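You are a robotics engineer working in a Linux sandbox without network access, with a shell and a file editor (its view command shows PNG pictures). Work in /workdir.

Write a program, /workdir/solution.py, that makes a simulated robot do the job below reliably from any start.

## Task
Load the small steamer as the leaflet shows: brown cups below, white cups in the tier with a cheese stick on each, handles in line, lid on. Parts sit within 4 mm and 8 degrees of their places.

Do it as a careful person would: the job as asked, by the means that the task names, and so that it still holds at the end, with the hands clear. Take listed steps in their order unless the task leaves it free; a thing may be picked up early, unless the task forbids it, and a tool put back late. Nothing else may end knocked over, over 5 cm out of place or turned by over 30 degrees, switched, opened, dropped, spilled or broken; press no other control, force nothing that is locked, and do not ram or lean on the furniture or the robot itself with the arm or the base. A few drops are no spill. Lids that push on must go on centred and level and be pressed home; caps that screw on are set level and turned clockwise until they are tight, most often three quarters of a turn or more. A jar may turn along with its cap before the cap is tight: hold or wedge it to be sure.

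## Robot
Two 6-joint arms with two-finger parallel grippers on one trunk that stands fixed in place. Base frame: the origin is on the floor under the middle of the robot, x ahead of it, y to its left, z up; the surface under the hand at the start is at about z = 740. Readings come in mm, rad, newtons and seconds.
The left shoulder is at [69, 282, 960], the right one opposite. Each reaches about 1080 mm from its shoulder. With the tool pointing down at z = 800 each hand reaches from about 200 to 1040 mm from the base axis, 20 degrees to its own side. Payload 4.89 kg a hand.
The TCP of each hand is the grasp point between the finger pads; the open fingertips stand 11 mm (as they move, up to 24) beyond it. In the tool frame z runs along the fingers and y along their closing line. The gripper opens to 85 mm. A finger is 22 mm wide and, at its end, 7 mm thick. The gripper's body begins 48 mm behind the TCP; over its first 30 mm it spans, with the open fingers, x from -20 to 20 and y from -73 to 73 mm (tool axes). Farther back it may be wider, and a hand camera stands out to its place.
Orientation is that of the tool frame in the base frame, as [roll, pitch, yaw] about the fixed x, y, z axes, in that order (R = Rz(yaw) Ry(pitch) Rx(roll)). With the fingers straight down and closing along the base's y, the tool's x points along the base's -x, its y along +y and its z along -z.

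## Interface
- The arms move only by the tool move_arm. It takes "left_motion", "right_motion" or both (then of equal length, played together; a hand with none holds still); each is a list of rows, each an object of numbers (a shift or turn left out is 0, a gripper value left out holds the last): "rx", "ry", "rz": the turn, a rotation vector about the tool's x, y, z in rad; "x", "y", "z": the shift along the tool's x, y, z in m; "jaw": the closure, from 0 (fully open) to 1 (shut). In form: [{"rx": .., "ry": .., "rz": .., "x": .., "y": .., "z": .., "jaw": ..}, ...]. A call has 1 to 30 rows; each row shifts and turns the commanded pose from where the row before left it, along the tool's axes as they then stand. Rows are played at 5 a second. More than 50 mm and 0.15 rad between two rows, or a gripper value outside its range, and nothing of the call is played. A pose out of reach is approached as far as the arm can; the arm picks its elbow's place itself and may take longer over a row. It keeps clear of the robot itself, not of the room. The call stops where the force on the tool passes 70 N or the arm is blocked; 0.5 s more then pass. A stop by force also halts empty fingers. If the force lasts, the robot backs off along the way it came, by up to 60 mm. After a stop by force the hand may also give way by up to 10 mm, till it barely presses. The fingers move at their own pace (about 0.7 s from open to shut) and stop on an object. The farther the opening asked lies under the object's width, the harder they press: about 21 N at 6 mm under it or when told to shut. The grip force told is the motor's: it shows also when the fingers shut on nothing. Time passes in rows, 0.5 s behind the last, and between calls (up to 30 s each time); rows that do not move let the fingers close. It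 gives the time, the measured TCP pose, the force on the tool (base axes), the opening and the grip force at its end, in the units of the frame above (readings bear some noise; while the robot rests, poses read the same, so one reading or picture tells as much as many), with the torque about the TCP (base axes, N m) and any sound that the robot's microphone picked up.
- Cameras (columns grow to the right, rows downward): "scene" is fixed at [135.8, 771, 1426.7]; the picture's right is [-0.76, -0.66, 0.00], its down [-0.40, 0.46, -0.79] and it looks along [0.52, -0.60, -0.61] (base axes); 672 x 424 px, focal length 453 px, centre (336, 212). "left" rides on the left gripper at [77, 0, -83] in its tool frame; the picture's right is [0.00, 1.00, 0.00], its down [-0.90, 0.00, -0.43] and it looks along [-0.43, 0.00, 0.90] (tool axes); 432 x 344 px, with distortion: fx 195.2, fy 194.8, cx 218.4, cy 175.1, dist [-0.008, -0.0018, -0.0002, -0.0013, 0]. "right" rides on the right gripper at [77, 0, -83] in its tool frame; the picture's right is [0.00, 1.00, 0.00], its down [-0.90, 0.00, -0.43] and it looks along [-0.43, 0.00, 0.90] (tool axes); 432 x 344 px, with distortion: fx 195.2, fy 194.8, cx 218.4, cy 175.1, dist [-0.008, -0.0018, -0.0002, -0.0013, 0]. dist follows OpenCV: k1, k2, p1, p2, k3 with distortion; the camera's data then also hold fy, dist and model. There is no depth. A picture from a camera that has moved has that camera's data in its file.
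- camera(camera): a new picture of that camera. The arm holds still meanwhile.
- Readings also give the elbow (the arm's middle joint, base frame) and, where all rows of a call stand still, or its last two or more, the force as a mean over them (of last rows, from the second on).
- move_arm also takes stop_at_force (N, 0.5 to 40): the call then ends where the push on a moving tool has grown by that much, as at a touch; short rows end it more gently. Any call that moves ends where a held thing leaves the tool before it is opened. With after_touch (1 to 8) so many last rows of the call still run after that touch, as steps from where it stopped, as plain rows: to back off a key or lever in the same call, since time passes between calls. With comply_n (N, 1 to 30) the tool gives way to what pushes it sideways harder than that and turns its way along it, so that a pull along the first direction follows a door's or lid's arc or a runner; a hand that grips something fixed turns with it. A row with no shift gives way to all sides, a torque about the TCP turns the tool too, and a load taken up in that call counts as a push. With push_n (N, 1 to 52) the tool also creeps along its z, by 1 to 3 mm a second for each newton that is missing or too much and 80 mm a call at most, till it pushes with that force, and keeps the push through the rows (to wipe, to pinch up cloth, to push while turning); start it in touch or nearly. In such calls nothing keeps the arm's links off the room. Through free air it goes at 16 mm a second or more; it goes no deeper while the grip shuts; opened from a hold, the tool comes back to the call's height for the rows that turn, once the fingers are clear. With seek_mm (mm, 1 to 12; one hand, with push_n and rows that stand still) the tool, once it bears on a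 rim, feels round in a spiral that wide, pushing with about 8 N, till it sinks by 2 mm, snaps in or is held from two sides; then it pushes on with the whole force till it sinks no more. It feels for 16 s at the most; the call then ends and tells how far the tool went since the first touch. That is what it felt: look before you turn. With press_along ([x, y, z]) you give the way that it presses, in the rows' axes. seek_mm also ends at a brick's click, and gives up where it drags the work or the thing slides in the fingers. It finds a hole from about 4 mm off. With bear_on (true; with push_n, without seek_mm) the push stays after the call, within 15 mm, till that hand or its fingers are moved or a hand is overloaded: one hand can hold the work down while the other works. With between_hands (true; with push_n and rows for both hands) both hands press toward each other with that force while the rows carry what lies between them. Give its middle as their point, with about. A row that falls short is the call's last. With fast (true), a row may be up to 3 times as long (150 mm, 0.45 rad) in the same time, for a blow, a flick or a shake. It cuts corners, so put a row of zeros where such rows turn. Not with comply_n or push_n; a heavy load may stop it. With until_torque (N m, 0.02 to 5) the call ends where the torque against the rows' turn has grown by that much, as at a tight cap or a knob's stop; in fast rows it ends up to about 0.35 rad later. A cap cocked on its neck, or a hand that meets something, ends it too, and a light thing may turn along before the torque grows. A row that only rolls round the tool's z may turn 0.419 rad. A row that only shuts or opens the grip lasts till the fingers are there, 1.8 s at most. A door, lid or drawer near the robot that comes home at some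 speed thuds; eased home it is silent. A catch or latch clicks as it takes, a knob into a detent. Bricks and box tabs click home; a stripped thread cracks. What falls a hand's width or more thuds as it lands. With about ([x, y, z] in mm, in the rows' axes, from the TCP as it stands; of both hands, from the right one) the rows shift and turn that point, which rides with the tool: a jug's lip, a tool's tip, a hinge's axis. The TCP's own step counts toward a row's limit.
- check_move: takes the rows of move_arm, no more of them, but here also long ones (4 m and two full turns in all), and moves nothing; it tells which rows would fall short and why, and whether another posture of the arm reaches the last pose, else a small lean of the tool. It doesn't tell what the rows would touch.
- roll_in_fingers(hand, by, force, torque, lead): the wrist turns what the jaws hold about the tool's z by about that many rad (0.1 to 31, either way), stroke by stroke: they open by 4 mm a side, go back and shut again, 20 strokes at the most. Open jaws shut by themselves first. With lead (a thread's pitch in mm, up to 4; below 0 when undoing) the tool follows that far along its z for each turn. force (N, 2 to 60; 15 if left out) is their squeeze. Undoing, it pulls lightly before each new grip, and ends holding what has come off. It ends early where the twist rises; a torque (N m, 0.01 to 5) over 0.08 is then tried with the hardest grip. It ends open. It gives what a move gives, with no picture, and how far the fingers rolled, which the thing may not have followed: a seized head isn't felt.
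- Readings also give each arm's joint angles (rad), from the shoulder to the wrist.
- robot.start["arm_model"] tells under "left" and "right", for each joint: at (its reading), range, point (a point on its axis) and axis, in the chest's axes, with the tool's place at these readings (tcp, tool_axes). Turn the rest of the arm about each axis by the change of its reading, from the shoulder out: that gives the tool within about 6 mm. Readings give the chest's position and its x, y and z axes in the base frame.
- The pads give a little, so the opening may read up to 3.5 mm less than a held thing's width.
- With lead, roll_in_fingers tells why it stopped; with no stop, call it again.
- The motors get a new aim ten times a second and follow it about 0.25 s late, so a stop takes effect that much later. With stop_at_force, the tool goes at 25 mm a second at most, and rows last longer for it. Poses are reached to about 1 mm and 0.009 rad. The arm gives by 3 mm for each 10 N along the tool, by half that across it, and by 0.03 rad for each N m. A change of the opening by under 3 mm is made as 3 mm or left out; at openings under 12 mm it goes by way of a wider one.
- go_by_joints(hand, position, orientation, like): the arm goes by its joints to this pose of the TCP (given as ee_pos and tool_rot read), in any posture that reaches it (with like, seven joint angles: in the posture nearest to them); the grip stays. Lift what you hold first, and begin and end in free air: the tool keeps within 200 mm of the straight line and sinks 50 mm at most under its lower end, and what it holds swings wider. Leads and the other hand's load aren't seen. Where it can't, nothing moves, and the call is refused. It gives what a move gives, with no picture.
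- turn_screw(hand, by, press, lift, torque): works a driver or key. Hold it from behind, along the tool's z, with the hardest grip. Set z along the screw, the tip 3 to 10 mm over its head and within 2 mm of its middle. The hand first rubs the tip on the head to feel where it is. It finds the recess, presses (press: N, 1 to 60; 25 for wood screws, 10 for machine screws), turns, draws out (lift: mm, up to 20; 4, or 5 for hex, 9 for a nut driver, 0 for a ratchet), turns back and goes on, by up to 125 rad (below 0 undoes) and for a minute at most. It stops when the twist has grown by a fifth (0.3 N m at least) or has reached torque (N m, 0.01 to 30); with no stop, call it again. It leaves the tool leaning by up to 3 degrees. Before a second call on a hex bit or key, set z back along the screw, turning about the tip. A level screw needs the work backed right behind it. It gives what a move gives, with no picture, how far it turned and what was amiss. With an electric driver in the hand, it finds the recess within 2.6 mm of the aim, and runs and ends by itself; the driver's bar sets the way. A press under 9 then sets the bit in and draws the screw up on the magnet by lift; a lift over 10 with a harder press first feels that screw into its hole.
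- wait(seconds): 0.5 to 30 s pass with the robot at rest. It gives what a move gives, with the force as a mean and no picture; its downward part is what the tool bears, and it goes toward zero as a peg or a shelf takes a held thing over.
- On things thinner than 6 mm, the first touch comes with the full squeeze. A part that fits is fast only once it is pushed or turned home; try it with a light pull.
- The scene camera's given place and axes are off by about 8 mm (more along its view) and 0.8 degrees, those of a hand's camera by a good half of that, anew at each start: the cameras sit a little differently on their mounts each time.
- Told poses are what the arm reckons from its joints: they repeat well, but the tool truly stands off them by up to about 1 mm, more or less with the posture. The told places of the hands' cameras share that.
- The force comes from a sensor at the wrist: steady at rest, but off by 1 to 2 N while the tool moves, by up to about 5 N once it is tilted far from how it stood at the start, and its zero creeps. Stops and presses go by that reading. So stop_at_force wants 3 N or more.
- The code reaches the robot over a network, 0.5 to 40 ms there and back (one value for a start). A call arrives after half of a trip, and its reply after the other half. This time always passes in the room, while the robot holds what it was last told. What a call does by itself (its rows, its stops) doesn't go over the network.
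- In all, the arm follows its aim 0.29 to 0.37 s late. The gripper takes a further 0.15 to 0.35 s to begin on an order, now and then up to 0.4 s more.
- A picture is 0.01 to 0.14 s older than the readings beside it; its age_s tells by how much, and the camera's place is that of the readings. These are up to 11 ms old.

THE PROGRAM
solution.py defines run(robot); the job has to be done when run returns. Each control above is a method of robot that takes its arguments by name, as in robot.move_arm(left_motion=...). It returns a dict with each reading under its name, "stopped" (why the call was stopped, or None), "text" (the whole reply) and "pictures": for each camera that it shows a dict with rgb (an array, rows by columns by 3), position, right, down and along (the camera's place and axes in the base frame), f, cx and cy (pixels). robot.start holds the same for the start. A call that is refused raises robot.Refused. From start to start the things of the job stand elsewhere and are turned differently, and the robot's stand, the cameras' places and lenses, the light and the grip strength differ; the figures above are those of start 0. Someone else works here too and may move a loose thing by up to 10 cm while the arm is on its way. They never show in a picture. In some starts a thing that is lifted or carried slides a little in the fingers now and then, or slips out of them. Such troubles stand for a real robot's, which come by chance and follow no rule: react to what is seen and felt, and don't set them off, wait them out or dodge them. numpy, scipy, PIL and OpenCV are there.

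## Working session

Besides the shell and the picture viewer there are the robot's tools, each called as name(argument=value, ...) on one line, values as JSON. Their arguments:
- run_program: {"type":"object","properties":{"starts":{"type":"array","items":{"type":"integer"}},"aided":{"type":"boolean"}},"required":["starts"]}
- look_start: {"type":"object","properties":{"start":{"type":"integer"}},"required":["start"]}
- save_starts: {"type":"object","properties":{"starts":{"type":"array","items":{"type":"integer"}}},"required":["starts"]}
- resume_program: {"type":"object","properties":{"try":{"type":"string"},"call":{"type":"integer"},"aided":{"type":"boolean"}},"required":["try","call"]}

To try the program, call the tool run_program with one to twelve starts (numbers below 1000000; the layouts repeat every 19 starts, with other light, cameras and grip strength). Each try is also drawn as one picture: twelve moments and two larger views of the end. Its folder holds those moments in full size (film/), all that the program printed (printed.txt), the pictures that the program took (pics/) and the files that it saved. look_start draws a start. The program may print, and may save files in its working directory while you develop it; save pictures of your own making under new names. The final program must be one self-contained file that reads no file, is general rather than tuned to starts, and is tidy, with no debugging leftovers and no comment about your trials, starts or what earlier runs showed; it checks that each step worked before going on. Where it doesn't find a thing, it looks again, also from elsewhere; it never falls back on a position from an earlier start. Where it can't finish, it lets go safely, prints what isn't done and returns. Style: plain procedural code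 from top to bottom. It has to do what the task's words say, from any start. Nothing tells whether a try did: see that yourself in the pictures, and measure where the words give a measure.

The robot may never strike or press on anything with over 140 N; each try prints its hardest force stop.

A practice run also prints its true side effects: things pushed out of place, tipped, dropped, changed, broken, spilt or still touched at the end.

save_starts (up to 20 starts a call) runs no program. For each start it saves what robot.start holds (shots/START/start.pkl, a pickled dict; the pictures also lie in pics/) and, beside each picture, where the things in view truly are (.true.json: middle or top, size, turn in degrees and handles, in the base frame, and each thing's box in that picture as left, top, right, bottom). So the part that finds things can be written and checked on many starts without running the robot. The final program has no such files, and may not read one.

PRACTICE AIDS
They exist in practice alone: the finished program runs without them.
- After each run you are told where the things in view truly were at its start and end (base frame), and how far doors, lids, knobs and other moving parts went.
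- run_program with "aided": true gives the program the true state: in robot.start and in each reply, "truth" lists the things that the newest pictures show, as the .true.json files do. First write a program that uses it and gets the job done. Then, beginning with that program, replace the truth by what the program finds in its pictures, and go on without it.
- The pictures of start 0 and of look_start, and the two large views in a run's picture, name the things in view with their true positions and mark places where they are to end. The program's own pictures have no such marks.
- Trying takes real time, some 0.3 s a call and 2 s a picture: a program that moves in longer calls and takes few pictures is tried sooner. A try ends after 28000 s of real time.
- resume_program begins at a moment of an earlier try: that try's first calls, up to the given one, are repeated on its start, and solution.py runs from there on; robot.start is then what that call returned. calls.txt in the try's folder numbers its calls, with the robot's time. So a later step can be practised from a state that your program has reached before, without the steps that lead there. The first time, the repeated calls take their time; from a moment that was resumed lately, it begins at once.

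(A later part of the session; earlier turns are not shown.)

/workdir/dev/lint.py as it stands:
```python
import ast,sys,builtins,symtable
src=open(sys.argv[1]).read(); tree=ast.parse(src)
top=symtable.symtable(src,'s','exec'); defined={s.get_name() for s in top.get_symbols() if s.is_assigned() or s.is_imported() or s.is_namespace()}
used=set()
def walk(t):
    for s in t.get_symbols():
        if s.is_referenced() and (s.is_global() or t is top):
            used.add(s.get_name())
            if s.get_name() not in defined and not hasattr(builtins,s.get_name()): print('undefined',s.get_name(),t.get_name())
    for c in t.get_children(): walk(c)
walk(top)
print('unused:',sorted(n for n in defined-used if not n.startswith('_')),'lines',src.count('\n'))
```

```bash
cd /workdir; cat src/c_see.py src/d_plan.py
```

```text
# ---------------------------------------------------------------- colours and edges

INNER, CONTRAST, BLUR, WIDE = 1, 0.25, 0.25, 0


def tints(log):
    """How much redder than green, and greener than blue, a picture or its samples are."""
    return log[..., :2] - log[..., 1:]


def ramp(value, none, full):
    return np.clip((value - none) / (full - none), 0, 1)


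def likeness(shot, kind):
    """How much each pixel has the colour of a kind of thing, judged against the board's wood."""
    red, yellow = np.moveaxis(tints(shot["log"]) - state.wood[shot["hand"]], -1, 0)
    if kind == "brown cup":
        return ramp(red, 0.15, 0.35)
    if kind == "stick":
        return ramp(yellow - 1.2 * np.maximum(abs(red + 0.06) - 0.08, 0), 0.08, 0.34)
    return ramp(yellow - 0.38 * np.minimum(red, 0), -0.04, -0.10)


def in_sight(shot, points, hiding):
    """Which of a table of points are in the picture, and hidden neither by the hand nor by the given round things."""
    eye = camera_pose(shot)[0]
    seen = sample(shot, unhidden(shot), points, 0) > 0.99
    for item in hiding:
        radius = CUP_RIM if item["kind"] in CUPS else RIM_RADIUS
        top = item["p"][2] + RIM_OVER_PLATE.get(item["kind"], CUP_HEIGHT)
        share = np.clip((top - points[..., 2:]) / (eye[2] - points[..., 2:]), 0, 1)
        within = gap(np.linspace(points, points + (eye - points) * share, 5), item["p"]) < radius
        open_to_above = points[..., 2] > item["p"][2] - 2 if item["kind"] != "lid" else points[..., 2] > top
        seen &= within.all(0) & open_to_above | ~within.any(0)
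    return seen


def arcs(radius, z, count, sign=0):
    """Edge runs around a circle."""
    angles = (np.arange(3.0 * count) * 120 / count).reshape(count, 3)
    return [(circle(radius, run, z), circle(1.0, run + 90), z * Z, sign) for run in angles]


def edges(kind, eye):
    """The edges that show from eye, in the thing's own axes, as runs of three points.

    Returns the points, their directions, a point on the inner side of each run, and whether the picture gets
    brighter (1) or darker (-1) toward that side, or may do either (0).
    """
    runs = []
    if kind == "stick":
        centre = STICK_SIZE * Z / 2
        for along, a, b in ((X, Y, Z), (Y, Z, X), (Z, X, Y)):
            for faces in np.array([[a, b], [a, -b], [-a, b], [-a, -b]]):
                middle = centre + faces.sum(0) * (STICK_SIZE / 2 - STICK_BEVEL)
                facing = faces @ (eye - middle) / length(eye)
                if facing.prod() < 0 or INNER and along is not Z and facing.min() > 0.15:
                    for shift in (-0.2, 0.2) if along is Y else (0,):
                        points = middle + np.outer(shift + np.array([-1, 0, 1]) * (0.14 if shift else 0.28), along) * STICK_SIZE
                        runs.append((points, np.tile(along, (3, 1)), centre, 0))
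    elif kind == "lid":
        for radius, z in LID_CIRCLES:
            runs += arcs(radius, z, int(radius / 4))
    else:
        flare = (CUP_RIM - CUP_FOOT) / CUP_HEIGHT
        mouth, bottom = eye[2] > CUP_HEIGHT + 0.15 * length(eye), eye[2] < 0
        circles = [(arcs(CUP_RIM, CUP_HEIGHT, 16, int(mouth and kind == "white cup")), mouth), (arcs(CUP_FOOT, 0, 16), bottom)]
        for around, whole in circles:
            runs += [run for run in around if whole or circle(1.0, heading(run[0][1]), -flare) @ eye > CUP_FOOT]
        runs += arcs(CUP_MOUTH, CUP_HEIGHT, 16, -1) if mouth else []
        turning = (CUP_FOOT + flare * eye[2]) / length(eye[:2])
        if abs(turning) < 0.9:
            for angle in heading(eye) + np.degrees(np.arccos(turning)) * np.array([-1, 1]):
                for z in np.linspace(3, CUP_HEIGHT - 5, 6).reshape(2, 3):
                    runs.append((circle(CUP_FOOT + flare * z, angle, z), np.tile(circle(flare, angle, 1.0), (3, 1)),
                                 z[1] * Z, 0))
    return [np.array(part) for part in zip(*runs)]


def best_change(score, spreads):
    """The shift and turn with the highest score, by sampling ever closer around the best ones so far.

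    The score gets a stack of changes and a width that shrinks to 0.
    """
    draws = np.random.default_rng(0).uniform(-1.7, 1.7, (10, 160, 6))
    mean, scatter = np.zeros(6), np.diag(spreads)
    for number, draw in enumerate(draws):
        changes = mean + draw @ scatter
        elite = changes[np.argsort(-score(changes, 0.5 ** number))[:20]]
        mean = elite.mean(0)
        _, sizes, directions = np.linalg.svd(elite - mean, full_matrices=False)
        scatter = sizes[:, None] * directions / np.sqrt(len(elite)) * 1.25
    return mean


def edge_image(shot, kind):
    """Brightness and tints; on a brown cup, white glints count as dark, lest they be taken for its rim."""
    image = np.dstack([shot["log"].mean(-1), tints(shot["log"]) * 1.5])
    if kind == "brown cup":
        image[..., 0] += 5 * np.clip(image[..., 1] / 1.5 - state.wood[shot["hand"]][0] - 0.2, -0.3, 0)
    return image


def fit_edges(shot, item, spreads, held=False):
    """A cup, a stick or the lid moved onto the picture's edges, and how strong these are, from 0 to 1.

    The six spreads tell how far it may shift and turn: in the base's axes or, if it is held, in the tool's axes and
    about the point that is gripped. Of a stick, only steps from its own colour to another count as edges. A white
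    cup's rim is the brighter side only on the board.
    """
    kind, p, R, eye = item["kind"], item["p"], item["R"], camera_pose(shot)[0]
    points, directions, inner, signs = edges(kind, (eye - p) @ R)
    shows = in_sight(shot, placed(points, p, R), [] if held or kind == "lid" else known(*BIG)).all(1)
    if shows.mean() < 0.25:
        return item, 0.0
    model = np.concatenate([points, points + directions, inner[:, None]], 1)[shows].reshape(-1, 3)
    signs = np.minimum(signs[shows], not held and is_loose(item))
    image, contrast = edge_image(shot, kind), CONTRAST if kind == "stick" else 0.25
    blur = max(spreads[:3]) * shot["focal"][0] / length(eye - p) * (BLUR if kind == "stick" else 0.25)
    doubt = np.divide(0.004, np.square(spreads), out=np.zeros(6), where=np.array(spreads) > 0)
    frame = np.kron(np.eye(2), shot["R"].T if held else np.eye(3))
    frame[3:, :3] = np.cross(np.radians(frame[3:, 3:]), -GRIP_HEIGHT.get(kind, CUP_HEIGHT) * R[:, 2]) * held

    def score(changes, width):
        poses = shifted(item, changes @ frame)
        pixels = project(shot, placed(model, poses["p"], poses["R"])).reshape(len(changes), -1, 7, 2)
        on, along, within = pixels[:, :, :3], pixels[:, :, 3:6] - pixels[:, :, :3], pixels[:, :, 6:] - pixels[:, :, :3]
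        inward = along[..., ::-1] * [1, -1] / length(along)[..., None] * (0.7 + WIDE * (kind == 'stick') + blur * width)
        inward *= np.sign((inward * within).sum(-1, keepdims=True))
        step = np.subtract(*(pixel_values(image, (on + side * inward).reshape(len(changes), -1, 2)) for side in (1, -1)))
        step = step.reshape(len(changes), -1, 3, 3).mean(2)
        step = np.tanh(np.where(signs, signs * step[..., 0], length(step)) / contrast)
        return step.mean(1) - np.square(changes) @ doubt

    change = best_change(score, spreads)
    return shifted(item, change @ frame), score(change[None], 0)[0]


# ---------------------------------------------------------------- finding things

def middle_of(item):
    return item["p"] + item["R"][..., 2] * {"stick": STICK_SIZE[2], "lid": 0}.get(item["kind"], CUP_HEIGHT) / 2


def floor_under(kind, place):
    """Height of what a small thing rests on there: a cup's batter, a vessel's plate, the board or the table."""
    floors = [item["p"][2] for item in known("pot", "tier") if gap(place, item["p"]) < RIM_RADIUS]
    floors += [cup["p"][2] + BATTER_HEIGHT for cup in known(*CUPS)
               if kind == "stick" and tilt_of(cup) < 45 and gap(place, cup["p"]) < CUP_MOUTH - 6]
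    on_the_board = board_distance(place) < (3 if kind == "stick" else 10)
    return max(floors + [state.board["p"][2] if on_the_board else state.table])


def resting(kind, place, floor, yaw=0.0, tilt=0.0):
    """A thing at rest on a level, with its middle over a place."""
    R = turn(Z, yaw) @ turn(Y, tilt)
    p = np.array([*place[:2], floor + CUP_FOOT * np.sin(np.radians(tilt)) + PLATE_HEIGHT.get(kind, 0)])
    p[:2] -= R[:2, 2] * CUP_HEIGHT / 2
    return thing(kind, p, R)


def find_board(shots, around):
    """The board's pose: where its outline holds the most wood and the least of the green table."""
    step, half = 2.0, 680
    grid = plane_grid(around, np.eye(3), half, step)
    seen = [sample(shot, unhidden(shot), grid, 0) for shot in shots]
    wood = sum(np.clip(8 * tints(sample(shot, shot["log"], grid))[..., 0], -1, 1) * mask
               for shot, mask in zip(shots, seen)) / (sum(seen) + 0.1)
    size = tuple(int(cells) // 2 * 2 + 1 for cells in 2 * BOARD_HALF / step)
    best = (-np.inf, None)
    for yaw in np.arange(-10.0, 10.2, 0.5):
        turned = cv2.warpAffine(wood, cv2.getRotationMatrix2D((half / step, half / step), yaw, 1), wood.shape)
        _, score, _, (col, row) = cv2.minMaxLoc(cv2.boxFilter(turned, -1, size, borderType=cv2.BORDER_CONSTANT))
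        if score > best[0]:
            best = (score, thing("board", around + turn(Z, yaw) @ (grid[row, col] - around), turn(Z, yaw)))
    return best[1]


def table_margin(shots):
    """How far the green table goes on in front of the board."""
    margins = np.arange(6.0, 90, 1.5)
    strip = np.stack(np.broadcast_arrays(-BOARD_HALF[0] - margins[:, None], np.linspace(-1, 1, 60) * BOARD_HALF[1],
                                         -BOARD_THICKNESS), -1)
    strip = placed(strip, state.board["p"], state.board["R"])
    red = np.hstack([np.where(in_sight(shot, strip, []), tints(sample(shot, shot["log"], strip))[..., 0], np.nan)
                     for shot in shots])
    red = np.nanmedian(red, 1)
    return margins[np.argmax(red[2:] - red[:-2]) + 1]


def wood_tint(shots):
    spots = np.array([[(x, y, 0) for x in np.linspace(-0.9, 0.9, 15) for y in np.linspace(-0.9, 0.9, 35)]])
    spots = placed(spots * np.append(BOARD_HALF, 0), state.board["p"], state.board["R"])
    tint = np.vstack([tints(sample(shot, shot["log"], spots))[in_sight(shot, spots, [])] for shot in shots])
    return np.median(tint[(tint[:, 0] > 0.03) & (tint[:, 1] > 0.12)], 0)


def find_vessel(kind, shots, z, levels=(0,)):
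    """The best match of a vessel's plate in any of the pictures, if it is a clear one."""
    matches = [search_plate(shot, kind, on_level(shot, shot["centre"], z + level)[0], 280)
               for shot in shots for level in levels]
    score, vessel = max(matches, key=lambda match: match[0])
    return vessel if score > 0.2 else None


def find_lid(shots):
    """The lid on the board, by its black knob, its grey metal and its circles, if it shows clearly."""
    best = (0.8, None)
    for shot in shots:
        grid = plane_grid(state.board["p"] + KNOB_MIDDLE * Z, np.eye(3), 580, 3.0)
        light = sample(shot, shot["log"], grid).mean(-1)
        dark = cv2.GaussianBlur(light, (0, 0), 9) - cv2.GaussianBlur(light, (0, 0), 3)
        dark *= cv2.erode(sample(shot, unhidden(shot), grid, 0), np.ones((9, 9))) * (board_distance(grid) < 60)
        for vessel in known("pot", "tier"):
            dark *= gap(grid, vessel["p"]) > 1.8 * RIM_RADIUS
        for _ in range(3):
            knob = grid[np.unravel_index(dark.argmax(), dark.shape)]
            lid, strength = fit_edges(shot, thing("lid", knob - KNOB_MIDDLE * Z, np.eye(3)), [4, 4, 0, 0, 0, 0])
            score = (dark.max() + 2 * strength) * colour_share(shot, lid)
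            if score > best[0]:
                best = (score, lid)
            dark *= gap(grid, knob) > 40
    return best[1]


def colour_share(shot, item):
    """How much of a cup, a stick or the lid has its colour."""
    if item["kind"] == "stick":
        points = np.array([(x, y, 8) for x in (-3, 3) for y in (-8, 0, 8)])
    elif item["kind"] == "lid":
        points = circle(LID_CIRCLES[2][0], np.arange(0, 360, 15), LID_CIRCLES[2][1])
    else:
        rings = [(15, 27), (19, 29), (23, 30)] if tilt_of(item) < 45 else [(13, 5), (14, 15), (16, 25)]
        points = np.vstack([circle(radius, np.arange(0, 360, 30), z) for radius, z in rings])
    return sample(shot, likeness(shot, item["kind"]), placed(points, item["p"], item["R"])[None]).mean()


def shows_whole(shot, item):
    """Whether a cup or a stick would be in plain view, near enough and not seen from the side."""
    middle, eye = middle_of(item), camera_pose(shot)[0]
    radius, heights = (12, [[2], [5]]) if item["kind"] == "stick" else (25, [[12], [16]])
    around = middle + circle(radius, np.arange(0, 360, 30), np.array(heights))
    hiding = [other for other in known(*BIG, *CUPS) if other["kind"] in BIG or gap(middle_of(other), middle) > 30]
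    return gap(middle, eye) < min(250, 1.1 * (eye[2] - middle[2])) and in_sight(shot, around, hiding).mean() > 0.9


def rim_map(shot, grid, step):
    """How much each point of a grid looks like the middle of a cup's thin, bright rim."""
    light = sample(shot, shot["log"], grid).mean(-1)
    total = 0
    for angle in np.arange(0.0, 360, 20):
        inside, on, outside = (
            cv2.warpAffine(light, np.column_stack([np.eye(2), circle(-radius / step, angle)[:2]]), light.shape,
                           borderMode=cv2.BORDER_REPLICATE) for radius in (20.4, 23.2, 26.5))
        total = total + np.clip((on - np.maximum(inside, outside)) / 0.06, -1, 1)
    return total / 18


def seen_size(kind, lying):
    """Height over the floor and radius of the patch that a small thing shows from above."""
    return (8, 6) if kind == "stick" else (21, 15) if lying else (CUP_HEIGHT, 21)


def likely_places(shot, kind, vessel, lying):
    """Middles of the patches that look like a kind of thing, in a vessel or else on and beside the board."""
    eye, step = camera_pose(shot)[0], 1.5
    height, radius = seen_size(kind, lying)
    if vessel:
        height += BATTER_HEIGHT if kind == "stick" else 0
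        grid = plane_grid(vessel["p"] + height * Z, np.eye(3), 130, step)
        free = gap(grid, vessel["p"]) < RIM_RADIUS - 3
    else:
        grid = plane_grid(np.append(eye[:2], state.board["p"][2] + height), np.eye(3), 280, step)
        behind = eye + (grid - eye) * (eye[2] - state.table) / (eye[2] - grid[..., 2:])
        front = ((behind if lying else grid) - state.board["p"]) @ state.board["R"][:, 0] + BOARD_HALF[0]
        free = (front > 3 - state.margin) & (board_distance(grid) < 90) & (leaflet_distance(behind) > 0)
        for item in known(*BIG):
            free &= gap(grid, item["p"]) > RIM_RADIUS + 3
    free &= in_sight(shot, grid, known(*BIG))
    for cup in known(*CUPS) if lying else ():
        free &= (gap(grid, cup["p"]) > CUP_RIM + 8) | (tilt_of(cup) > 45)
    disc = cv2.getStructuringElement(cv2.MORPH_ELLIPSE, (int(2 * radius / step) + 1,) * 2).astype(np.float32)
    score = cv2.filter2D(sample(shot, likeness(shot, kind), grid) * free, -1, disc / disc.sum())
    if kind == "white cup" and not lying:
        score *= ramp(rim_map(shot, grid, step), -0.2, 0.8)
    places = []
    while score.max() > 0.35 and len(places) < 12:
        peak = grid[np.unravel_index(score.argmax(), score.shape)]
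        weight = np.maximum(score - 0.8 * score.max(), 0) * (gap(grid, peak) < 15)
        places.append(np.tensordot(weight, grid, 2) / weight.sum())
        score[gap(grid, places[-1]) < radius + 17] = 0
    return places


def rests(shot, kind, place, lying):
    """The spots, with their floors, where a small thing that is seen at a place may be resting."""
    eye, height = camera_pose(shot)[0], seen_size(kind, lying)[0]
    ray = (place - eye) / (place[2] - eye[2])
    spots = []
    for floor in {floor_under(kind, place + ray * dz) for dz in range(-30, 31, 5)}:
        spot = eye + ray * (floor + height - eye[2])
        if any(floor_under(kind, near) == floor for near in spot + circle(3, SIX)):
            spots.append((spot, floor))
    return spots


def hides_holes(shot, item):
    """Whether the holes that were seen and missed in a picture of a plate agree with a cup that stands or lies on it."""
    body = np.vstack([circle(CUP_FOOT - 2, np.arange(0, 360, 30), 2), circle(CUP_RIM - 2, np.arange(0, 360, 30), 28)])
    hull = cv2.convexHull(project(shot, placed(body, item["p"], item["R"])).astype(np.float32))
    behind = [seen for pixel, seen in shot["holes"] if cv2.pointPolygonTest(hull, pixel, False) > 0]
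    if tilt_of(item) > 45:
        return len(behind) >= 2 and not any(behind)
    return sum(behind) < 2


def identify(shot, kind, place, lying):
    """The cup or the stick that explains the picture at a place, if any."""
    if kind == "stick":
        yaws, wide, fine, needed = (0, 90), [2, 2, 0, 0, 0, 30], [1.5, 1.5, 0, 0, 0, 8], 0.35
    elif lying:
        yaws, wide, fine, needed = range(0, 360, 30), [7, 7, 0, 0, 0, 15], [2, 2, 0, 0, 0, 5], 0.45
    elif kind == "brown cup":
        yaws, wide, fine, needed = (0,), [4, 4, 0, 0, 0, 0], [1.5, 1.5, 0, 0, 0, 0], 0.5
    else:
        yaws, wide, fine, needed = (0,), [2, 2, 0, 0, 0, 0], [1, 1, 0, 0, 0, 0], 0.2
    best = None
    for spot, floor in rests(shot, kind, place, lying):
        guesses = [resting(kind, spot, floor, yaw, CUP_LYING_TILT * lying) for yaw in yaws]
        item = max((fit_edges(shot, guess, wide) for guess in guesses), key=lambda fit: fit[1])[0]
        item, strength = fit_edges(shot, item, fine)
        item["dbg"] = (strength, colour_share(shot, item))
        coloured = colour_share(shot, item) > (0.15 if kind == "brown cup" and not lying else 0.6)
        if strength > needed and coloured and (kind != "white cup" or is_loose(item) or hides_holes(shot, item)):
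            best, needed = dict(item, strength=strength, range=length(item["p"] - camera_pose(shot)[0])), strength
    return best

# ---------------------------------------------------------------- choosing grasps

def hold(kind, point, R, on_pad, width, handicap):
    """A way to hold a thing: its pose in the tool frame, when the tool has the axes R in the thing's frame.

    The thing's point lies at on_pad, measured from the middle of the fingertips.
    """
    p = np.asarray(on_pad) + fingertip(width) * Z - R.T @ point
    return dict(thing(kind, p, R.T), width=width, handicap=handicap)


def holds(kind):
    ways = []
    for tilt in np.arange(-50.0, 51, 5):
        R, handicap = pointing_down(0, tilt), (tilt / 100) ** 2 + 0.1 * max(tilt / 40, 0) ** 2
        sine, cosine = np.sin(np.radians(tilt)), np.cos(np.radians(tilt))
        if kind == "lid":
            ways.append(hold(kind, KNOB_MIDDLE * Z, R, -11 * Z, 2 * KNOB_RADIUS, handicap))
        elif kind == "stick":
            for yaw, width, low, extra in ((90, STICK_SIZE[0], 2.2, 0), (0, STICK_SIZE[1], 6.2, 1.5)):
                corner = -11 * np.sign(tilt) * min(abs(tilt) / 30, 0.75)
                point = (low + 11 * abs(sine) - abs(corner * sine)) * Z
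                ways.append(hold(kind, point, pointing_down(yaw, tilt), -corner * X, width, handicap + extra))
        elif kind == "tier":
            for angle in (40, 65, 90, 115, 140) if abs(tilt) in (0, 15, 30) else ():
                point = circle(RIM_RADIUS - 1.8, angle, RIM_OVER_PLATE["tier"])
                ways += [hold(kind, point, pointing_down(angle + side, tilt), -31 * Z, 4.0, handicap) for side in (-90, 90)]
        else:
            for depth, aside, extra in ((13, 0, 0), (9.5, 0, 0.15), (9, 5, 0.3), (7, 0, 0.5), (9, 7, 0.55), (6.5, 5.5, 0.6)):
                on_pad = aside * np.sign(tilt) * X - depth * Z
                ways.append(hold(kind, CUP_HEIGHT * Z, R, on_pad, 2 * CUP_RIM, handicap + extra))
    return sorted(ways, key=lambda way: way["handicap"])


def tool_for(load, p, R):
    """Tool pose that puts a load, given in the tool frame, at a pose or at a stack of poses."""
    tool_R = R @ load["R"].T
    return p - tool_R @ load["p"], tool_R


def best_pose(hand, load, target, opening, without):
    """Of the tool poses that have the load at the target, alike by its symmetry, the one with the most room.

    Returns a cost, which is infinite if there is no such pose, and the target turned to suit.
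    """
    spins = (0.0, 180.0) if load["kind"] in ("stick", "tier") else np.arange(0.0, 360, 7.5)
    frames = target["R"] @ turn(Z, spins)
    p, R = tool_for(load, target["p"], frames)
    hover = p + HOVER[load["kind"]] * Z
    good = reachable(hand, p, R, 6) & reachable(hand, hover, R, 6) & (R[:, 2, 2] < -0.55)
    if not good.any():
        return np.inf, None
    frames, p, R, hover = frames[good], p[good], R[good], hover[good]
    rings = obstacles(without)
    room = clearance(hand, p, R, opening, rings[beside(target["p"], rings) < np.where(rings[:, 4] > target["p"][2] + 40, 300, 170)])
    stretch, roll, _ = arm_posture(hand, hover, R)
    cost = np.exp(-room / 3).sum(-1) + np.exp((stretch - ARM_REACH) / 8) + 0.03 * (roll / 180) ** 2 + R[:, 2, 1] ** 2
    cost += 0.04 * length(R[..., 0] - tool_pose(hand)[1][:, 0])
    cost[room.min(-1) < 1] = np.inf
    return cost.min(), thing(target["kind"], target["p"], frames[np.argmin(cost)])


def pick_pose(hand, load, item):
    """As best_pose, with the opening to use; the fingers open wide only where there is room for that."""
    best = (np.inf, None, None)
    for play, handicap in zip(PLAY[item["kind"]], (0, 0.3)):
        if handicap < best[0]:
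            opening = load["width"] + 2 * play
            cost, frame = best_pose(hand, load, item, opening, [item, *under(item)])
            if cost + handicap < best[0] and (handicap or is_loose(item)):
                best = (cost + handicap, frame, opening)
    return best


def put_pose(hand, load, goal, item=None):
    return best_pose(hand, load, goal, load["width"] + 2 * PLAY[goal["kind"]][1], [item, *under(goal)])


def is_loose(item):
    """Whether a thing stands on the board or the table, not in or on a vessel."""
    return not any(other is not item and gap(other["p"], item["p"]) < RIM_RADIUS + 40 * (item["kind"] in BIG)
                   and other["p"][2] < item["p"][2] + 5 for other in known("pot", "tier"))


def under(item):
    """The cup that a stick lies on, if any, as a list."""
    return [cup for cup in state.things if item["kind"] == "stick" and cup["kind"] == "white cup"
            and gap(cup["p"], item["p"]) < CUP_MOUTH]


def plan(items, goal):
    """The hand, the item and the hold that get one of the items to the goal best, or None."""
    least, best = np.inf, None
    for load in holds(goal["kind"]):
        for hand in HANDS:
            cost = load["handicap"] + 0.08
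            if cost < least:
                cost += put_pose(hand, load, goal, items[0])[0]
            for item in items if cost < least else ():
                total = cost + pick_pose(hand, load, item)[0] - 0.08
                if total < least:
                    least, best = total, (hand, item, load)
    return best
```

```bash
cd /workdir; cat src/e_track.py
```

```text
# ---------------------------------------------------------------- keeping track

def among(item, items):
    return any(item is other for other in items)


def forget(item):
    state.things = [other for other in state.things if other is not item]


def missing():
    """The kinds of which not all things are known or in a hand."""
    held = state.held.load["kind"] if state.held else None
    return [kind for kind in BIG + SMALL if len(known(kind)) + (kind == held) < (6 if kind in SMALL else 1)]


def steamer():
    """The uppermost vessel of the steamer as it stands so far."""
    return known("tier" if "tier" in state.done else "pot")[0]


def uncovered(vessel):
    return not any(gap(item["p"], vessel["p"]) < RIM_RADIUS and item["p"][2] > vessel["p"][2] + 20 for item in known(*BIG))


def within(item, vessel):
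    return gap(item["p"], vessel["p"]) < RIM_RADIUS and -5 < item["p"][2] - vessel["p"][2] < TIER_OVER_POT - 5


def relocate(vessel, pose):
    """Give a vessel a new pose, and take along what it holds, and the pot under a tier that is seated."""
    p, spin = vessel["p"], Rotation.from_matrix(pose["R"] @ vessel["R"].T).as_matrix()
    for item in state.things:
        if within(item, vessel) or "tier" in state.done and gap(item["p"], p) < RIM_RADIUS:
            item.update(p=pose["p"] + spin @ (item["p"] - p), R=spin @ item["R"])


def holes_in_sight(shot, vessel, pose, hiding):
    """Which holes would show if the vessel, with the cups in it, were at a pose."""
    holes = placed(HOLES, pose["p"], pose["R"])
    cups = [thing(cup["kind"], pose["p"] + pose["R"] @ ((cup["p"] - vessel["p"]) @ vessel["R"]), cup["R"])
            for cup in known(*CUPS) if within(cup, vessel)] + list(hiding)
    shown = in_sight(shot, holes[None], [pose, *cups])[0]
    for cup in cups:
        shown &= gap(holes, cup["p"]) > CUP_RIM
    return shown


def plate_in(shot, vessel, guess, free, hiding=()):
    """The vessel's pose from its holes, if enough of those that should show lie near where the guess has them.

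    A free vessel may be tilted, and may have anything beneath its holes.
    """
    fitted, agreeing = fit_plate(shot, guess, np.array([5, 5, 5, 3, 3, 3] if free else [3, 3, 1, 0.01, 0.01, 2]))
    expected = holes_in_sight(shot, vessel, fitted, hiding)
    fitted["dbg"] = (len(agreeing), expected.sum(), expected[agreeing].sum())
    if expected[agreeing].sum() < max(7, (0.25 if free else 0.45) * expected.sum()):
        return None
    pixels = project(shot, placed(HOLES, fitted["p"], fitted["R"]))
    shot["holes"] = [(tuple(pixel), number in agreeing) for number, pixel in enumerate(pixels)]
    return fitted if free else thing(fitted["kind"], fitted["p"], turn(Z, yaw_of(fitted)))


def measure(shot, item, guess=None, hiding=()):
    """Bring the pose of the pot, the tier or the lid up to date; tells whether the picture shows it about there."""
    free = item["kind"] not in state.done and not is_loose(item)
    if item["kind"] == "lid":
        fitted, strength = fit_edges(shot, guess or item, [2.5, 2.5, 2.5, 2, 2, 0] if free else [3, 3, 0, 0, 0, 0])
        state.plate_dbg = [round(strength, 2), round(colour_share(shot, fitted), 2)]
        if strength < 0.3:
            return False
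        item.update(fitted)
        return True
    fitted = plate_in(shot, item, guess or item, free, hiding)
    if fitted:
        relocate(item, fitted)
    return fitted is not None


def confirm(shot, item, hiding=()):
    """Measure the pot, the tier or the lid; it is no trouble if too little of a plate shows to tell."""
    hidden = item["kind"] != "lid" and holes_in_sight(shot, item, item, hiding).sum() < 14
    if not measure(shot, item, None, hiding) and not hidden:
        raise Trouble(f"the {item['kind']} is not where it was")


def same_thing(a, b):
    """Whether two sightings are too near each other to be two things, allowing for a mistaken floor."""
    reach = 12.5 if a["kind"] == "stick" else 35
    return gap(middle_of(a), middle_of(b)) < reach + min(abs(a["p"][2] - b["p"][2]), 12)


def differs(a, b):
    turned = a["kind"] == "stick" and abs(wrap(yaw_of(a) - yaw_of(b), 180)) > 15
    return turned or length(middle_of(a) - middle_of(b)) > 4 or abs(tilt_of(a) - tilt_of(b)) > 30


def observe_kind(shot, kind, vessel, tipped):
    """Bring the things of one kind up to date, in a vessel or else on the board; tipped adds a search for lying cups."""
    here = [item for item in known(kind) if (within(item, vessel) if vessel else is_loose(item))]
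    watched = [item for item in here if shows_whole(shot, item)]
    places = [(place, False) for place in likely_places(shot, kind, vessel, False)]
    for item in watched:
        lying = tilt_of(item) > 45
        place = np.append(middle_of(item)[:2], floor_under(kind, middle_of(item)) + seen_size(kind, lying)[0])
        if lying or not any(length(place - other) < 3 for other, _ in places):
            places.append((place, lying))
    if tipped and kind in CUPS:
        places += [(place, True) for place in likely_places(shot, kind, vessel, True)]
    found = [item for place, lying in places if (item := identify(shot, kind, place, lying))]
    kept = []
    for item in sorted(found, key=lambda item: (tilt_of(item) > 45, -item["strength"])):
        if any(same_thing(item, other) for other in kept) or not shows_whole(shot, item):
            continue
        kept.append(item)
        old = next((other for other in here if same_thing(item, other)), None)
        if old is None and (not vessel or kind in missing()):
            state.things.append(item)
        elif old and item["range"] < old["range"] * (2 if differs(item, old) else 1.3):
            old.update(item)
    for item in watched:
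        near = length(item["p"] - camera_pose(shot)[0]) < 1.3 * max(item["range"], 200)
        if not any(same_thing(item, other) for other in found) and (near or colour_share(shot, item) < 0.1):
            forget(item)


def observe(shot, vessel=None, tipped=()):
    """Bring the cups and sticks on the board, and in a vessel that has been measured in this picture, up to date."""
    for kind in SMALL:
        if vessel and kind in (SMALL[1:] if "tier" in state.done else SMALL[:1]):
            observe_kind(shot, kind, vessel, kind in tipped)
        if kind not in state.done:
            observe_kind(shot, kind, None, kind in tipped)


def look_from_either(place, distance):
    """A picture of a place by the hand on its side, or else by the other one; a hand that holds something stays."""
    hands = HANDS if (place - state.board["p"]) @ state.board["R"][:, 1] > 0 else HANDS[::-1]
    for hand in hands:
        if not (state.held and state.held.hand == hand) and len(viewpoints(hand, place, distance)[0]):
            return look_at(hand, place, distance)
    return None


def inspect(item):
    """Look at the pot, the tier or the lid from above, follow it if it has moved, and see what it holds."""
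    for distance in (240, 340, 240, 400, 260):
        shot = look_from_either(item["p"] + (40 * Z if item["kind"] == "lid" else 0), distance)
        if shot and measure(shot, item) and distance < 300:
            return observe(shot, item if item["kind"] != "lid" and uncovered(item) else None, missing())
        if shot and distance > 300:
            follow(shot, item)
    if item["kind"] != "pot" and item["kind"] not in state.done:
        forget(item)
    raise Trouble(f"the {item['kind']} is not where it was")


def follow(shot, item):
    """Find the pot, the tier or the lid anew in a picture of where it was."""
    if item["kind"] == "lid":
        guess = find_lid([shot]) if is_loose(item) else None
        return guess and measure(shot, item, guess)
    guess = search_plate(shot, item["kind"], item["p"], 140)[1]
    return measure(shot, item, line_up_with_handles([shot], guess))


def on_board(x, y):
    return state.board["p"] + state.board["R"] @ [x, y, 0]


def notice_big(shots):
    """Add the tier and the lid to the known things, if they are missing and stand on the board in the pictures."""
    if "tier" in missing():
        tier = find_vessel("tier", shots, state.board["p"][2] + PLATE_HEIGHT["tier"])
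        if tier and gap(tier["p"], known("pot")[0]["p"]) > 1.9 * RIM_RADIUS:
            state.things.append(line_up_with_handles(shots, tier))
    if "lid" in missing():
        state.things += filter(None, [find_lid(shots)])


def search(near=()):
    """Look at ever more places until nothing is missing."""
    views = [(place, 300) for place in near]
    if set(missing()) & set(BIG):
        views += [(on_board(70, y), 380) for y in (-330, 330, -150, 150)]
    views += [(on_board(-195, y), 280) for y in (-420, -280, -140, 0, 140, 280, 420)]
    views += [(on_board(x, y), 320) for x in (-60, 140) for y in (450, 170, -170, -450)]
    for place, distance in views:
        shot = missing() and look_from_either(place, distance)
        if shot:
            notice_big([shot])
            observe(shot)
            observe(shot, None, missing())
```

```bash
cd /workdir; cat src/f_job.py; cat dev/wrap.py build.sh
```

```text
# ---------------------------------------------------------------- picking and placing

def squeeze(load):
    """The opening to ask for when gripping; a stick is only just squeezed."""
    return load["width"] - {"stick": 2.0, "tier": 4.0, "lid": 13.0}.get(load["kind"], 7.5)


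def holding(hand, load):
    return squeeze(load) + 0.8 < opening_of(hand) < load["width"] + 3.5


def close_to(hand, p, R):
    now_p, now_R = tool_pose(hand)
    return length(p - now_p) < 7 and length(R - now_R).max() < 0.3


def look_at_item(hand, item):
    """Bring the thing under the hand, and its neighbours, up to date."""
    shot = snap(hand)
    big = item if item["kind"] in BIG else next((vessel for vessel in known("pot", "tier") if within(item, vessel)), None)
    if big:
        confirm(shot, big)
    observe(shot, big if big is not item else None)
    if not among(item, state.things):
        raise Trouble(f"the {item['kind']} is not where it was")


def pick(hand, item, load):
    kind = item["kind"]
    for looks in range(5):
        _, frame, opening = pick_pose(hand, load, item)
        if frame is None or looks == 4:
            raise Trouble(f"the {kind} cannot be gripped as planned")
        p, R = tool_for(load, frame["p"], frame["R"])
        hover = p + HOVER[kind] * Z
        if looks and close_to(hand, hover, R):
            break
        travel(hand, hover, R, opening)
        look_at_item(hand, item)
    move_through(hand, [(hover, R)])
    if abs(opening_of(hand) - opening) > 2.5:
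        set_opening(hand, opening)
    move_through(hand, [(p, R)], stop_at_force=4)
    if tool_pose(hand)[0][2] < p[2] + 2.5:
        set_opening(hand, squeeze(load))
        if holding(hand, load):
            forget(item)
            state.held = SimpleNamespace(hand=hand, load=load, item=item)
            if move_through(hand, [(hover, R)], 20):
                raise Trouble(f"the {kind} was not lifted")
            return
        set_opening(hand, opening)
    move_through(hand, [(hover, R)])
    raise Trouble(f"the {kind} was not gripped")


def held_pose(hand, load):
    p, R = tool_pose(hand)
    return thing(load["kind"], p + R @ load["p"], R @ load["R"])


def find_in_fingers(shot, item):
    """The pose of a held cup, stick or lid: the expected one, unless the picture clearly tells of another."""
    nudged, least = fit_edges(shot, item, STEADY, held=True)
    slid = item
    for share in (1, 0.5):
        slid, strength = fit_edges(shot, slid, share * np.array(SLIDE[item["kind"]]), held=True)
    state.load_dbg = [least, strength]
    if strength > least + 0.15:
        return slid if strength > 0.25 else None
    if least < 0.15:
        return None
    return nudged if length(middle_of(nudged) - middle_of(item)) > 2 else item


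def look_at_load(hand, load):
    """Bring the pose of the held thing in the fingers up to date; returns the picture."""
    if not holding(hand, load):
        raise Trouble(f"the {load['kind']} has slipped out")
    shot, item = snap(hand), held_pose(hand, load)
    fitted = plate_in(shot, item, item, True) if load["kind"] == "tier" else find_in_fingers(shot, item)
    if fitted is None:
        raise Trouble(f"the {load['kind']} does not show in the fingers")
    load.update(p=(fitted["p"] - shot["p"]) @ shot["R"], R=shot["R"].T @ fitted["R"])
    return shot


def put(hand, load, aim, vessel=None):
    """Set the held thing down where aim() tells; vessel is the one that it goes into, if that can be watched."""
    kind = load["kind"]
    for looks in range(5):
        frame = put_pose(hand, load, aim())[1]
        if frame is None or looks == 4:
            raise Trouble(f"the {kind} cannot be set down as it is held")
        p, R = tool_for(load, frame["p"], frame["R"])
        hover = p + HOVER[kind] * Z
        if looks and close_to(hand, hover, R):
            break
        travel(hand, hover, R, load=load)
        shot = look_at_load(hand, load)
        if vessel:
            confirm(shot, vessel, [held_pose(hand, load)] if kind in CUPS else [])
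    above = {"stick": 5, "tier": 14, "lid": 14}.get(kind, 7)
    stopped = move_through(hand, [(hover, R)]) or move_through(hand, [(p + above * Z, R)], stop_at_force=4)
    if not stopped:
        move_through(hand, [(p + (above - 1) * Z, R), (p - 4 * Z, R)], 0.6 if kind == "stick" else 1.0, stop_at_force=3)
    if not holding(hand, load) or tool_pose(hand)[0][2] > p[2] + 6:
        move_through(hand, [(hover, R)], 20)
        raise Trouble(f"the {kind} did not go down into its place")
    item = state.held.item
    item.update(frame, range=300.0)
    set_opening(hand, load["width"] + 2 * PLAY[kind][1])
    state.things.append(item)
    state.held = None
    move_through(hand, [(tool_pose(hand)[0] + 15 * Z, R)], 5)
    move_through(hand, [(hover, R)])
    return item


def free_places(item):
    """Upright poses on the board with room around them, the handiest first."""
    kind, rings = item["kind"], obstacles([item])[1:]
    rings[:, 3] += rings[:, 2]
    rings[:, 2] = 0
    foot = {"tier": RIM_RADIUS, "lid": RIM_RADIUS - 30}.get(kind, 45)
    xs, ys = (np.arange(foot - half, half - foot, 12.0) for half in BOARD_HALF)
    spots = np.array([on_board(x, y) for x in xs for y in ys])
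    own = np.array(outline(resting(kind, np.zeros(3), 0, yaw_of(item))))
    room = (beside(spots[:, None, :2] + own[:, :2], rings) - own[:, 2:3] - own[:, 3:4]).min(1)
    towering = 0.5 * np.maximum(rings[:, 4] - state.board["p"][2] - CUP_HEIGHT, 0) * (kind in SMALL)
    cost = 0.03 * gap(spots, item["p"] if kind in BIG else on_board(-100, 0)) - np.minimum((room - towering).min(1), 50)
    best = [n for n in np.argsort(cost) if room[n].min() > 5][:120:6]
    return [resting(kind, spots[n], state.board["p"][2], yaw_of(item)) for n in best]


def set_aside(hand, load):
    """Put the held thing down on a free part of the board."""
    place = next((place for place in free_places(state.held.item) if put_pose(hand, load, place)[1]), None)
    if place is None:
        raise Trouble(f"there is no room to put the {load['kind']} down")
    look_at_item(hand, put(hand, load, lambda: place))


def regrasp(items):
    """Stand one of the things upright on a free part of the board, where it can be taken anew."""
    for item in items:
        for place in free_places(item)[:6]:
            way = plan([item], place)
            if way:
                hand, _, load = way
                use(hand)
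                pick(hand, item, load)
                return set_aside(hand, load)
    raise Trouble(f"no {items[0]['kind']} can be gripped")


# ---------------------------------------------------------------- the job

def goals(kind):
    """The poses in which the things of a kind are to end."""
    base = known("pot" if kind in ("brown cup", "tier") else "tier")[0]
    if kind in BIG:
        rise = TIER_OVER_POT if kind == "tier" else RIM_OVER_PLATE["tier"] - LID_SKIRT
        return [thing(kind, base["p"] + rise * Z, base["R"])]
    seats = [thing(kind, base["p"] + base["R"] @ circle(SEAT_RADIUS, angle), base["R"] @ turn(Z, angle)) for angle in SIX]
    for seat in seats if kind == "stick" else ():
        cups = [cup["p"] for cup in known("white cup") if length(cup["p"] - seat["p"]) < 5]
        seat["p"] = np.mean([seat["p"], *cups], 0) + BATTER_HEIGHT * Z
    return seats


def settled(item, goal):
    turned = abs(wrap(yaw_of(item) - yaw_of(goal), 180)) if item["kind"] in ("stick", "tier") else 0
    return gap(item["p"], goal["p"]) < 2.8 and abs(item["p"][2] - goal["p"][2]) < 3 and max(turned, tilt_of(item)) < 5


def vacant(kind):
    return [number for number, goal in enumerate(goals(kind)) if not any(settled(item, goal) for item in known(kind))]


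def move_next(kind):
    """Bring one thing of a kind to a place that is still vacant."""
    places = goals(kind)
    spare = [item for item in known(kind) if not any(settled(item, goal) for goal in places)]
    if not spare:
        raise Trouble(f"a {kind} is missing")
    strays = [item for item in spare if not is_loose(item)]
    if strays and kind in BIG:
        return regrasp(strays)
    if strays:
        spare, numbers = strays[:1], [min(vacant(kind), key=lambda n: gap(places[n]["p"], strays[0]["p"]))]
    else:
        numbers = sorted(vacant(kind), key=lambda n: -length(places[n]["p"][:2]))
    if kind in BIG:
        inspect(steamer())
    for number in numbers:
        way = plan(spare, goals(kind)[number])
        if way:
            break
    else:
        return regrasp(spare)
    hand, item, load = way
    use(hand)
    pick(hand, item, load)
    put(hand, load, lambda: goals(kind)[number], None if kind in BIG else steamer())
    if kind in BIG:
        inspect(item)
    else:
        look_at_item(hand, item)


def recover():
    """Look at everything anew, find what is missing, and put down what is held."""
    near = []
    if state.held and not holding(state.held.hand, state.held.load):
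        item, place = state.held.item, held_pose(state.held.hand, state.held.load)["p"]
        state.held = None
        near = [np.append(place[:2], state.board["p"][2])]
        if item["kind"] in BIG and gap(place, steamer()["p"]) < 40:
            state.things.append(goals(item["kind"])[0])
    for item in known(*BIG):
        if uncovered(item) and (item is steamer() or item["kind"] not in state.done):
            inspect(item)
    search(near)
    if state.held:
        use(state.held.hand)
        set_aside(state.held.hand, state.held.load)


def complete(kind):
    """Bring all things of a kind to their places, and see that they are there."""
    troubled = False
    for _ in range(24 if kind in SMALL else 10):
        try:
            if troubled:
                recover()
            else:
                move_next(kind)
            if kind in SMALL and not vacant(kind):
                inspect(steamer())
            troubled = False
        except (Trouble, state.robot.Refused) as trouble:
            print(f"Trouble: {trouble}.")
            troubled = True
        if not troubled and not vacant(kind):
            return state.done.append(kind)
    raise Trouble(f"placing the {kind} keeps failing")


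def take_stock():
    """Calibrate the cameras on the pot, and find the board and everything on it."""
    shots = [look_at(hand, np.array([800.0, y, state.board["p"][2]]), 400) for hand, y in zip(HANDS, (170, -170))]
    pot = find_vessel("pot", shots, state.board["p"][2] + PLATE_HEIGHT["pot"], (-16, -8, 0, 8, 16))
    if pot is None:
        raise Trouble("the pot is not to be seen")
    state.things.append(pot)
    state.board = find_board(shots, np.append(pot["p"][:2], state.board["p"][2]))
    for hand in HANDS[::-1]:
        pot.update(calibrate(hand, pot))
    survey = [look_from_either(on_board(-100, y), 350) for y in (345, 115, -115, -345)]
    shots += survey
    state.board = find_board(shots, state.board["p"])
    state.margin = table_margin(shots)
    state.wood = {hand: wood_tint([shot for shot in shots if shot["hand"] == hand]) for hand in HANDS}
    notice_big(shots)
    for shot in survey:
        observe(shot)
    search()


def withdraw():
    """Put down what is still held, if need be right where it is, and take the hands away."""
    if state.held:
        hand, load = state.held.hand, state.held.load
        try:
            set_aside(hand, load)
        except (Trouble, state.robot.Refused):
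            p, R = tool_pose(hand)
            if state.held and holding(hand, load):
                move_through(hand, [(np.append(p[:2], state.table + 30), R)], stop_at_force=3)
                set_opening(hand, load["width"] + 12)
                move_through(hand, [(p, R)], 10)
            state.held = None
    for hand in HANDS:
        try:
            park(hand)
        except (Trouble, state.robot.Refused) as trouble:
            print(f"The {hand} hand stays where it is: {trouble}.")


def run(robot):
    state.robot, state.reading = robot, robot.start
    state.shoulder = {hand: np.add(robot.start["arm_model"][hand]["point"][0], robot.start["chest position"])
                      for hand in HANDS}
    state.mount = {hand: told_mount(hand) for hand in HANDS}
    state.table = TABLE_Z
    state.board = thing("board", [750, 0, TABLE_Z + BOARD_THICKNESS], np.eye(3))
    state.things, state.held, state.done = [], None, []
    steps = ["brown cup", "tier", "white cup", "stick", "lid"]
    try:
        take_stock()
        for kind in steps:
            complete(kind)
    except (Trouble, robot.Refused) as trouble:
        print(f"Stopped: {trouble}. Not done: {', '.join(steps[len(state.done):])}.")
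    withdraw()


# ======== development harness ========
import pickle as _pickle, time as _time, traceback as _tb, sys as _sys
np.set_printoptions(precision=1, suppress=True, linewidth=200)
_LOG = []
_F = open('trace.txt', 'w')
def _p(*a):
    print(f"[{state.robot.n:3d} s{len(_LOG) - 1} {state.reading['time_s']:.0f}]", *a, file=_F, flush=True)
_snap = snap
def snap(hand):
    s = _snap(hand)
    f = _sys._getframe(1); tag = f.f_code.co_name + '<' + f.f_back.f_code.co_name
    s['id'] = len(_LOG)
    e = {k: v for k, v in s.items() if k != 'log'}
    state.truth = state.robot.last.get('truth')
    e.update(rgb=state.robot.last['pictures'][hand]['rgb'], truth=state.truth, tag=tag, t=state.reading['time_s'],
             call=state.robot.n, things=_pickle.loads(_pickle.dumps(state.things)), mount=dict(state.mount),
             held=_pickle.loads(_pickle.dumps(state.held and (state.held.hand, state.held.load, state.held.item))), done=list(state.done))
    _LOG.append(e)
    return s
def _true(item):
    key = item['kind'].split()[0]
    T = [t for t in (getattr(state, 'truth', None) or []) if key in t['name'].split()]
    if not T: return ''
    off = {'pot': -7.1, 'tier': 29.4, 'lid': 54.5}.get(item['kind'])
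    m = middle_of(item) if off is None else item['p'] + item['R'][:, 2] * off
    t = min(T, key=lambda t: length(np.array(t['centre']) - m))
    y = f" yaw{wrap(yaw_of(item) - t['yaw'], 180):+.0f}" if key in ('stick', 'tier', 'pot') else ''
    return f"err{m - t['centre']}{y} tilt {tilt_of(item):.0f}/{t['tilt']}"
def _d(item):
    return f"{item['kind']} {item['p']} {np.round(item.get('dbg', 0), 2).tolist()} {_true(item)}"
class _Spy:
    def __init__(s, r): s.r = r; s.start = r.start; s.Refused = r.Refused; s.n = 0
    def __getattr__(s, k):
        f = getattr(s.r, k)
        def g(**kw):
            s.n += 1
            s.last = f(**kw)
            h = 'left' if 'left_motion' in kw else 'right'
            if s.last.get('stopped') and kw.get('stop_at_force') != 3: _p('  STOP', s.last['stopped'][11:55], s.last[h + '_ee_pos'], s.last[h + '_ft_force'], s.last[h + '_opening'])
            for line in s.last.get('text', '').splitlines():
                if ('sound' in line.lower() or 'short' in line.lower()): _p('  TEXT', line[:200])
            return s.last
        return g
_pick, _put, _lal, _lai, _measure, _observe, _cc, _recover, _so, _ts = pick, put, look_at_load, look_at_item, measure, observe, inspect, recover, set_opening, take_stock
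def pick(hand, item, load):
    _p('PICK', hand, item['kind'], item['p'], 'handicap', round(load['handicap'], 2), 'tilt', round(tilt_of({'R': -load['R']})), 'w', load['width'])
    _pick(hand, item, load)
def set_opening(hand, opening):
    _so(hand, opening)
    _p(f"  jaw {opening:.1f} -> {opening_of(hand)} {state.reading[hand + '_grip_force']} N z {tool_pose(hand)[0][2]:.1f} F", state.reading[hand + '_ft_force'])
def put(hand, load, aim, vessel=None):
    item = _put(hand, load, aim, vessel)
    return item
def look_at_load(hand, load):
    before = dict(load)
    s = _lal(hand, load)
    _p('  load', load['p'] - before['p'], Rotation.from_matrix(load['R'] @ before['R'].T).as_rotvec(degrees=True), _d(dict(held_pose(hand, load), dbg=state.plate_dbg if load['kind'] == 'tier' else state.load_dbg)))
    load['dbg'] = 1
    return s
def _goal(item):
    try:
        g = min(goals(item['kind']), key=lambda g: length(g['p'] - item['p']))
        return f"GOAL d{item['p'] - g['p']} yaw{wrap(yaw_of(item) - yaw_of(g), 180) * (item['kind'] in ('stick', 'tier')):+.1f}" if length(g['p'] - item['p']) < 30 else ''
    except IndexError: return ''
def look_at_item(hand, item):
    before = item['p']
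    _lai(hand, item)
    _p('  item', item['p'] - before, _d(item), _goal(item))
def inspect(item):
    _cc(item)
    _p('  insp', _d(item), _goal(item) if item['kind'] != 'pot' else '')
def measure(shot, vessel, *a):
    before = vessel['p']
    ok = _measure(shot, vessel, *a)
    _p('  meas', ok, vessel['p'] - before, _true(vessel), state.plate_dbg)
    return ok
_pi = plate_in
def plate_in(shot, vessel, guess, leeway, *a):
    global fit_plate
    keep = fit_plate; got = []
    fit_plate = lambda *b: got.append(keep(*b)) or got[0]
    try: return _pi(shot, vessel, guess, leeway, *a)
    finally: fit_plate = keep; state.plate_dbg = [int(x) for x in got[0][0].get('dbg', [])]
def observe(shot, *a):
    before = list(state.things)
    _observe(shot, *a)
    if getattr(state, 'stocked', 0):
        for it in state.things:
            if not any(it is b for b in before): _p('  + NEW', _d(it))
    for it in before:
        if not among(it, state.things): _p('  - GONE', _d(it))
def recover():
    _p('RECOVER')
    _recover()
def take_stock():
    _ts()
    state.stocked = 1
    _p('STOCK', [len(known(k)) for k in BIG + SMALL], state.margin)
_init = Trouble.__init__
def _tinit(self, *a):
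    _init(self, *a); _p('TROUBLE', *a)
Trouble.__init__ = _tinit
_run = run
def run(robot):
    try:
        _run(_Spy(robot))
    finally:
        print('cpu', round(_time.process_time(), 1))
        _pickle.dump(dict(shots=_LOG, state={k: v for k, v in vars(state).items() if k not in ('robot', 'reading')}), open('log.pkl', 'wb'))

_complete = complete
def complete(kind):
    _complete(kind)
    _p('DONE', kind)
    for it in known(kind): _p('     ', _d(it), _goal(it))
cd /workdir && cat src/*.py dev/wrap.py > solution.py && python3 dev/lint.py solution.py
```

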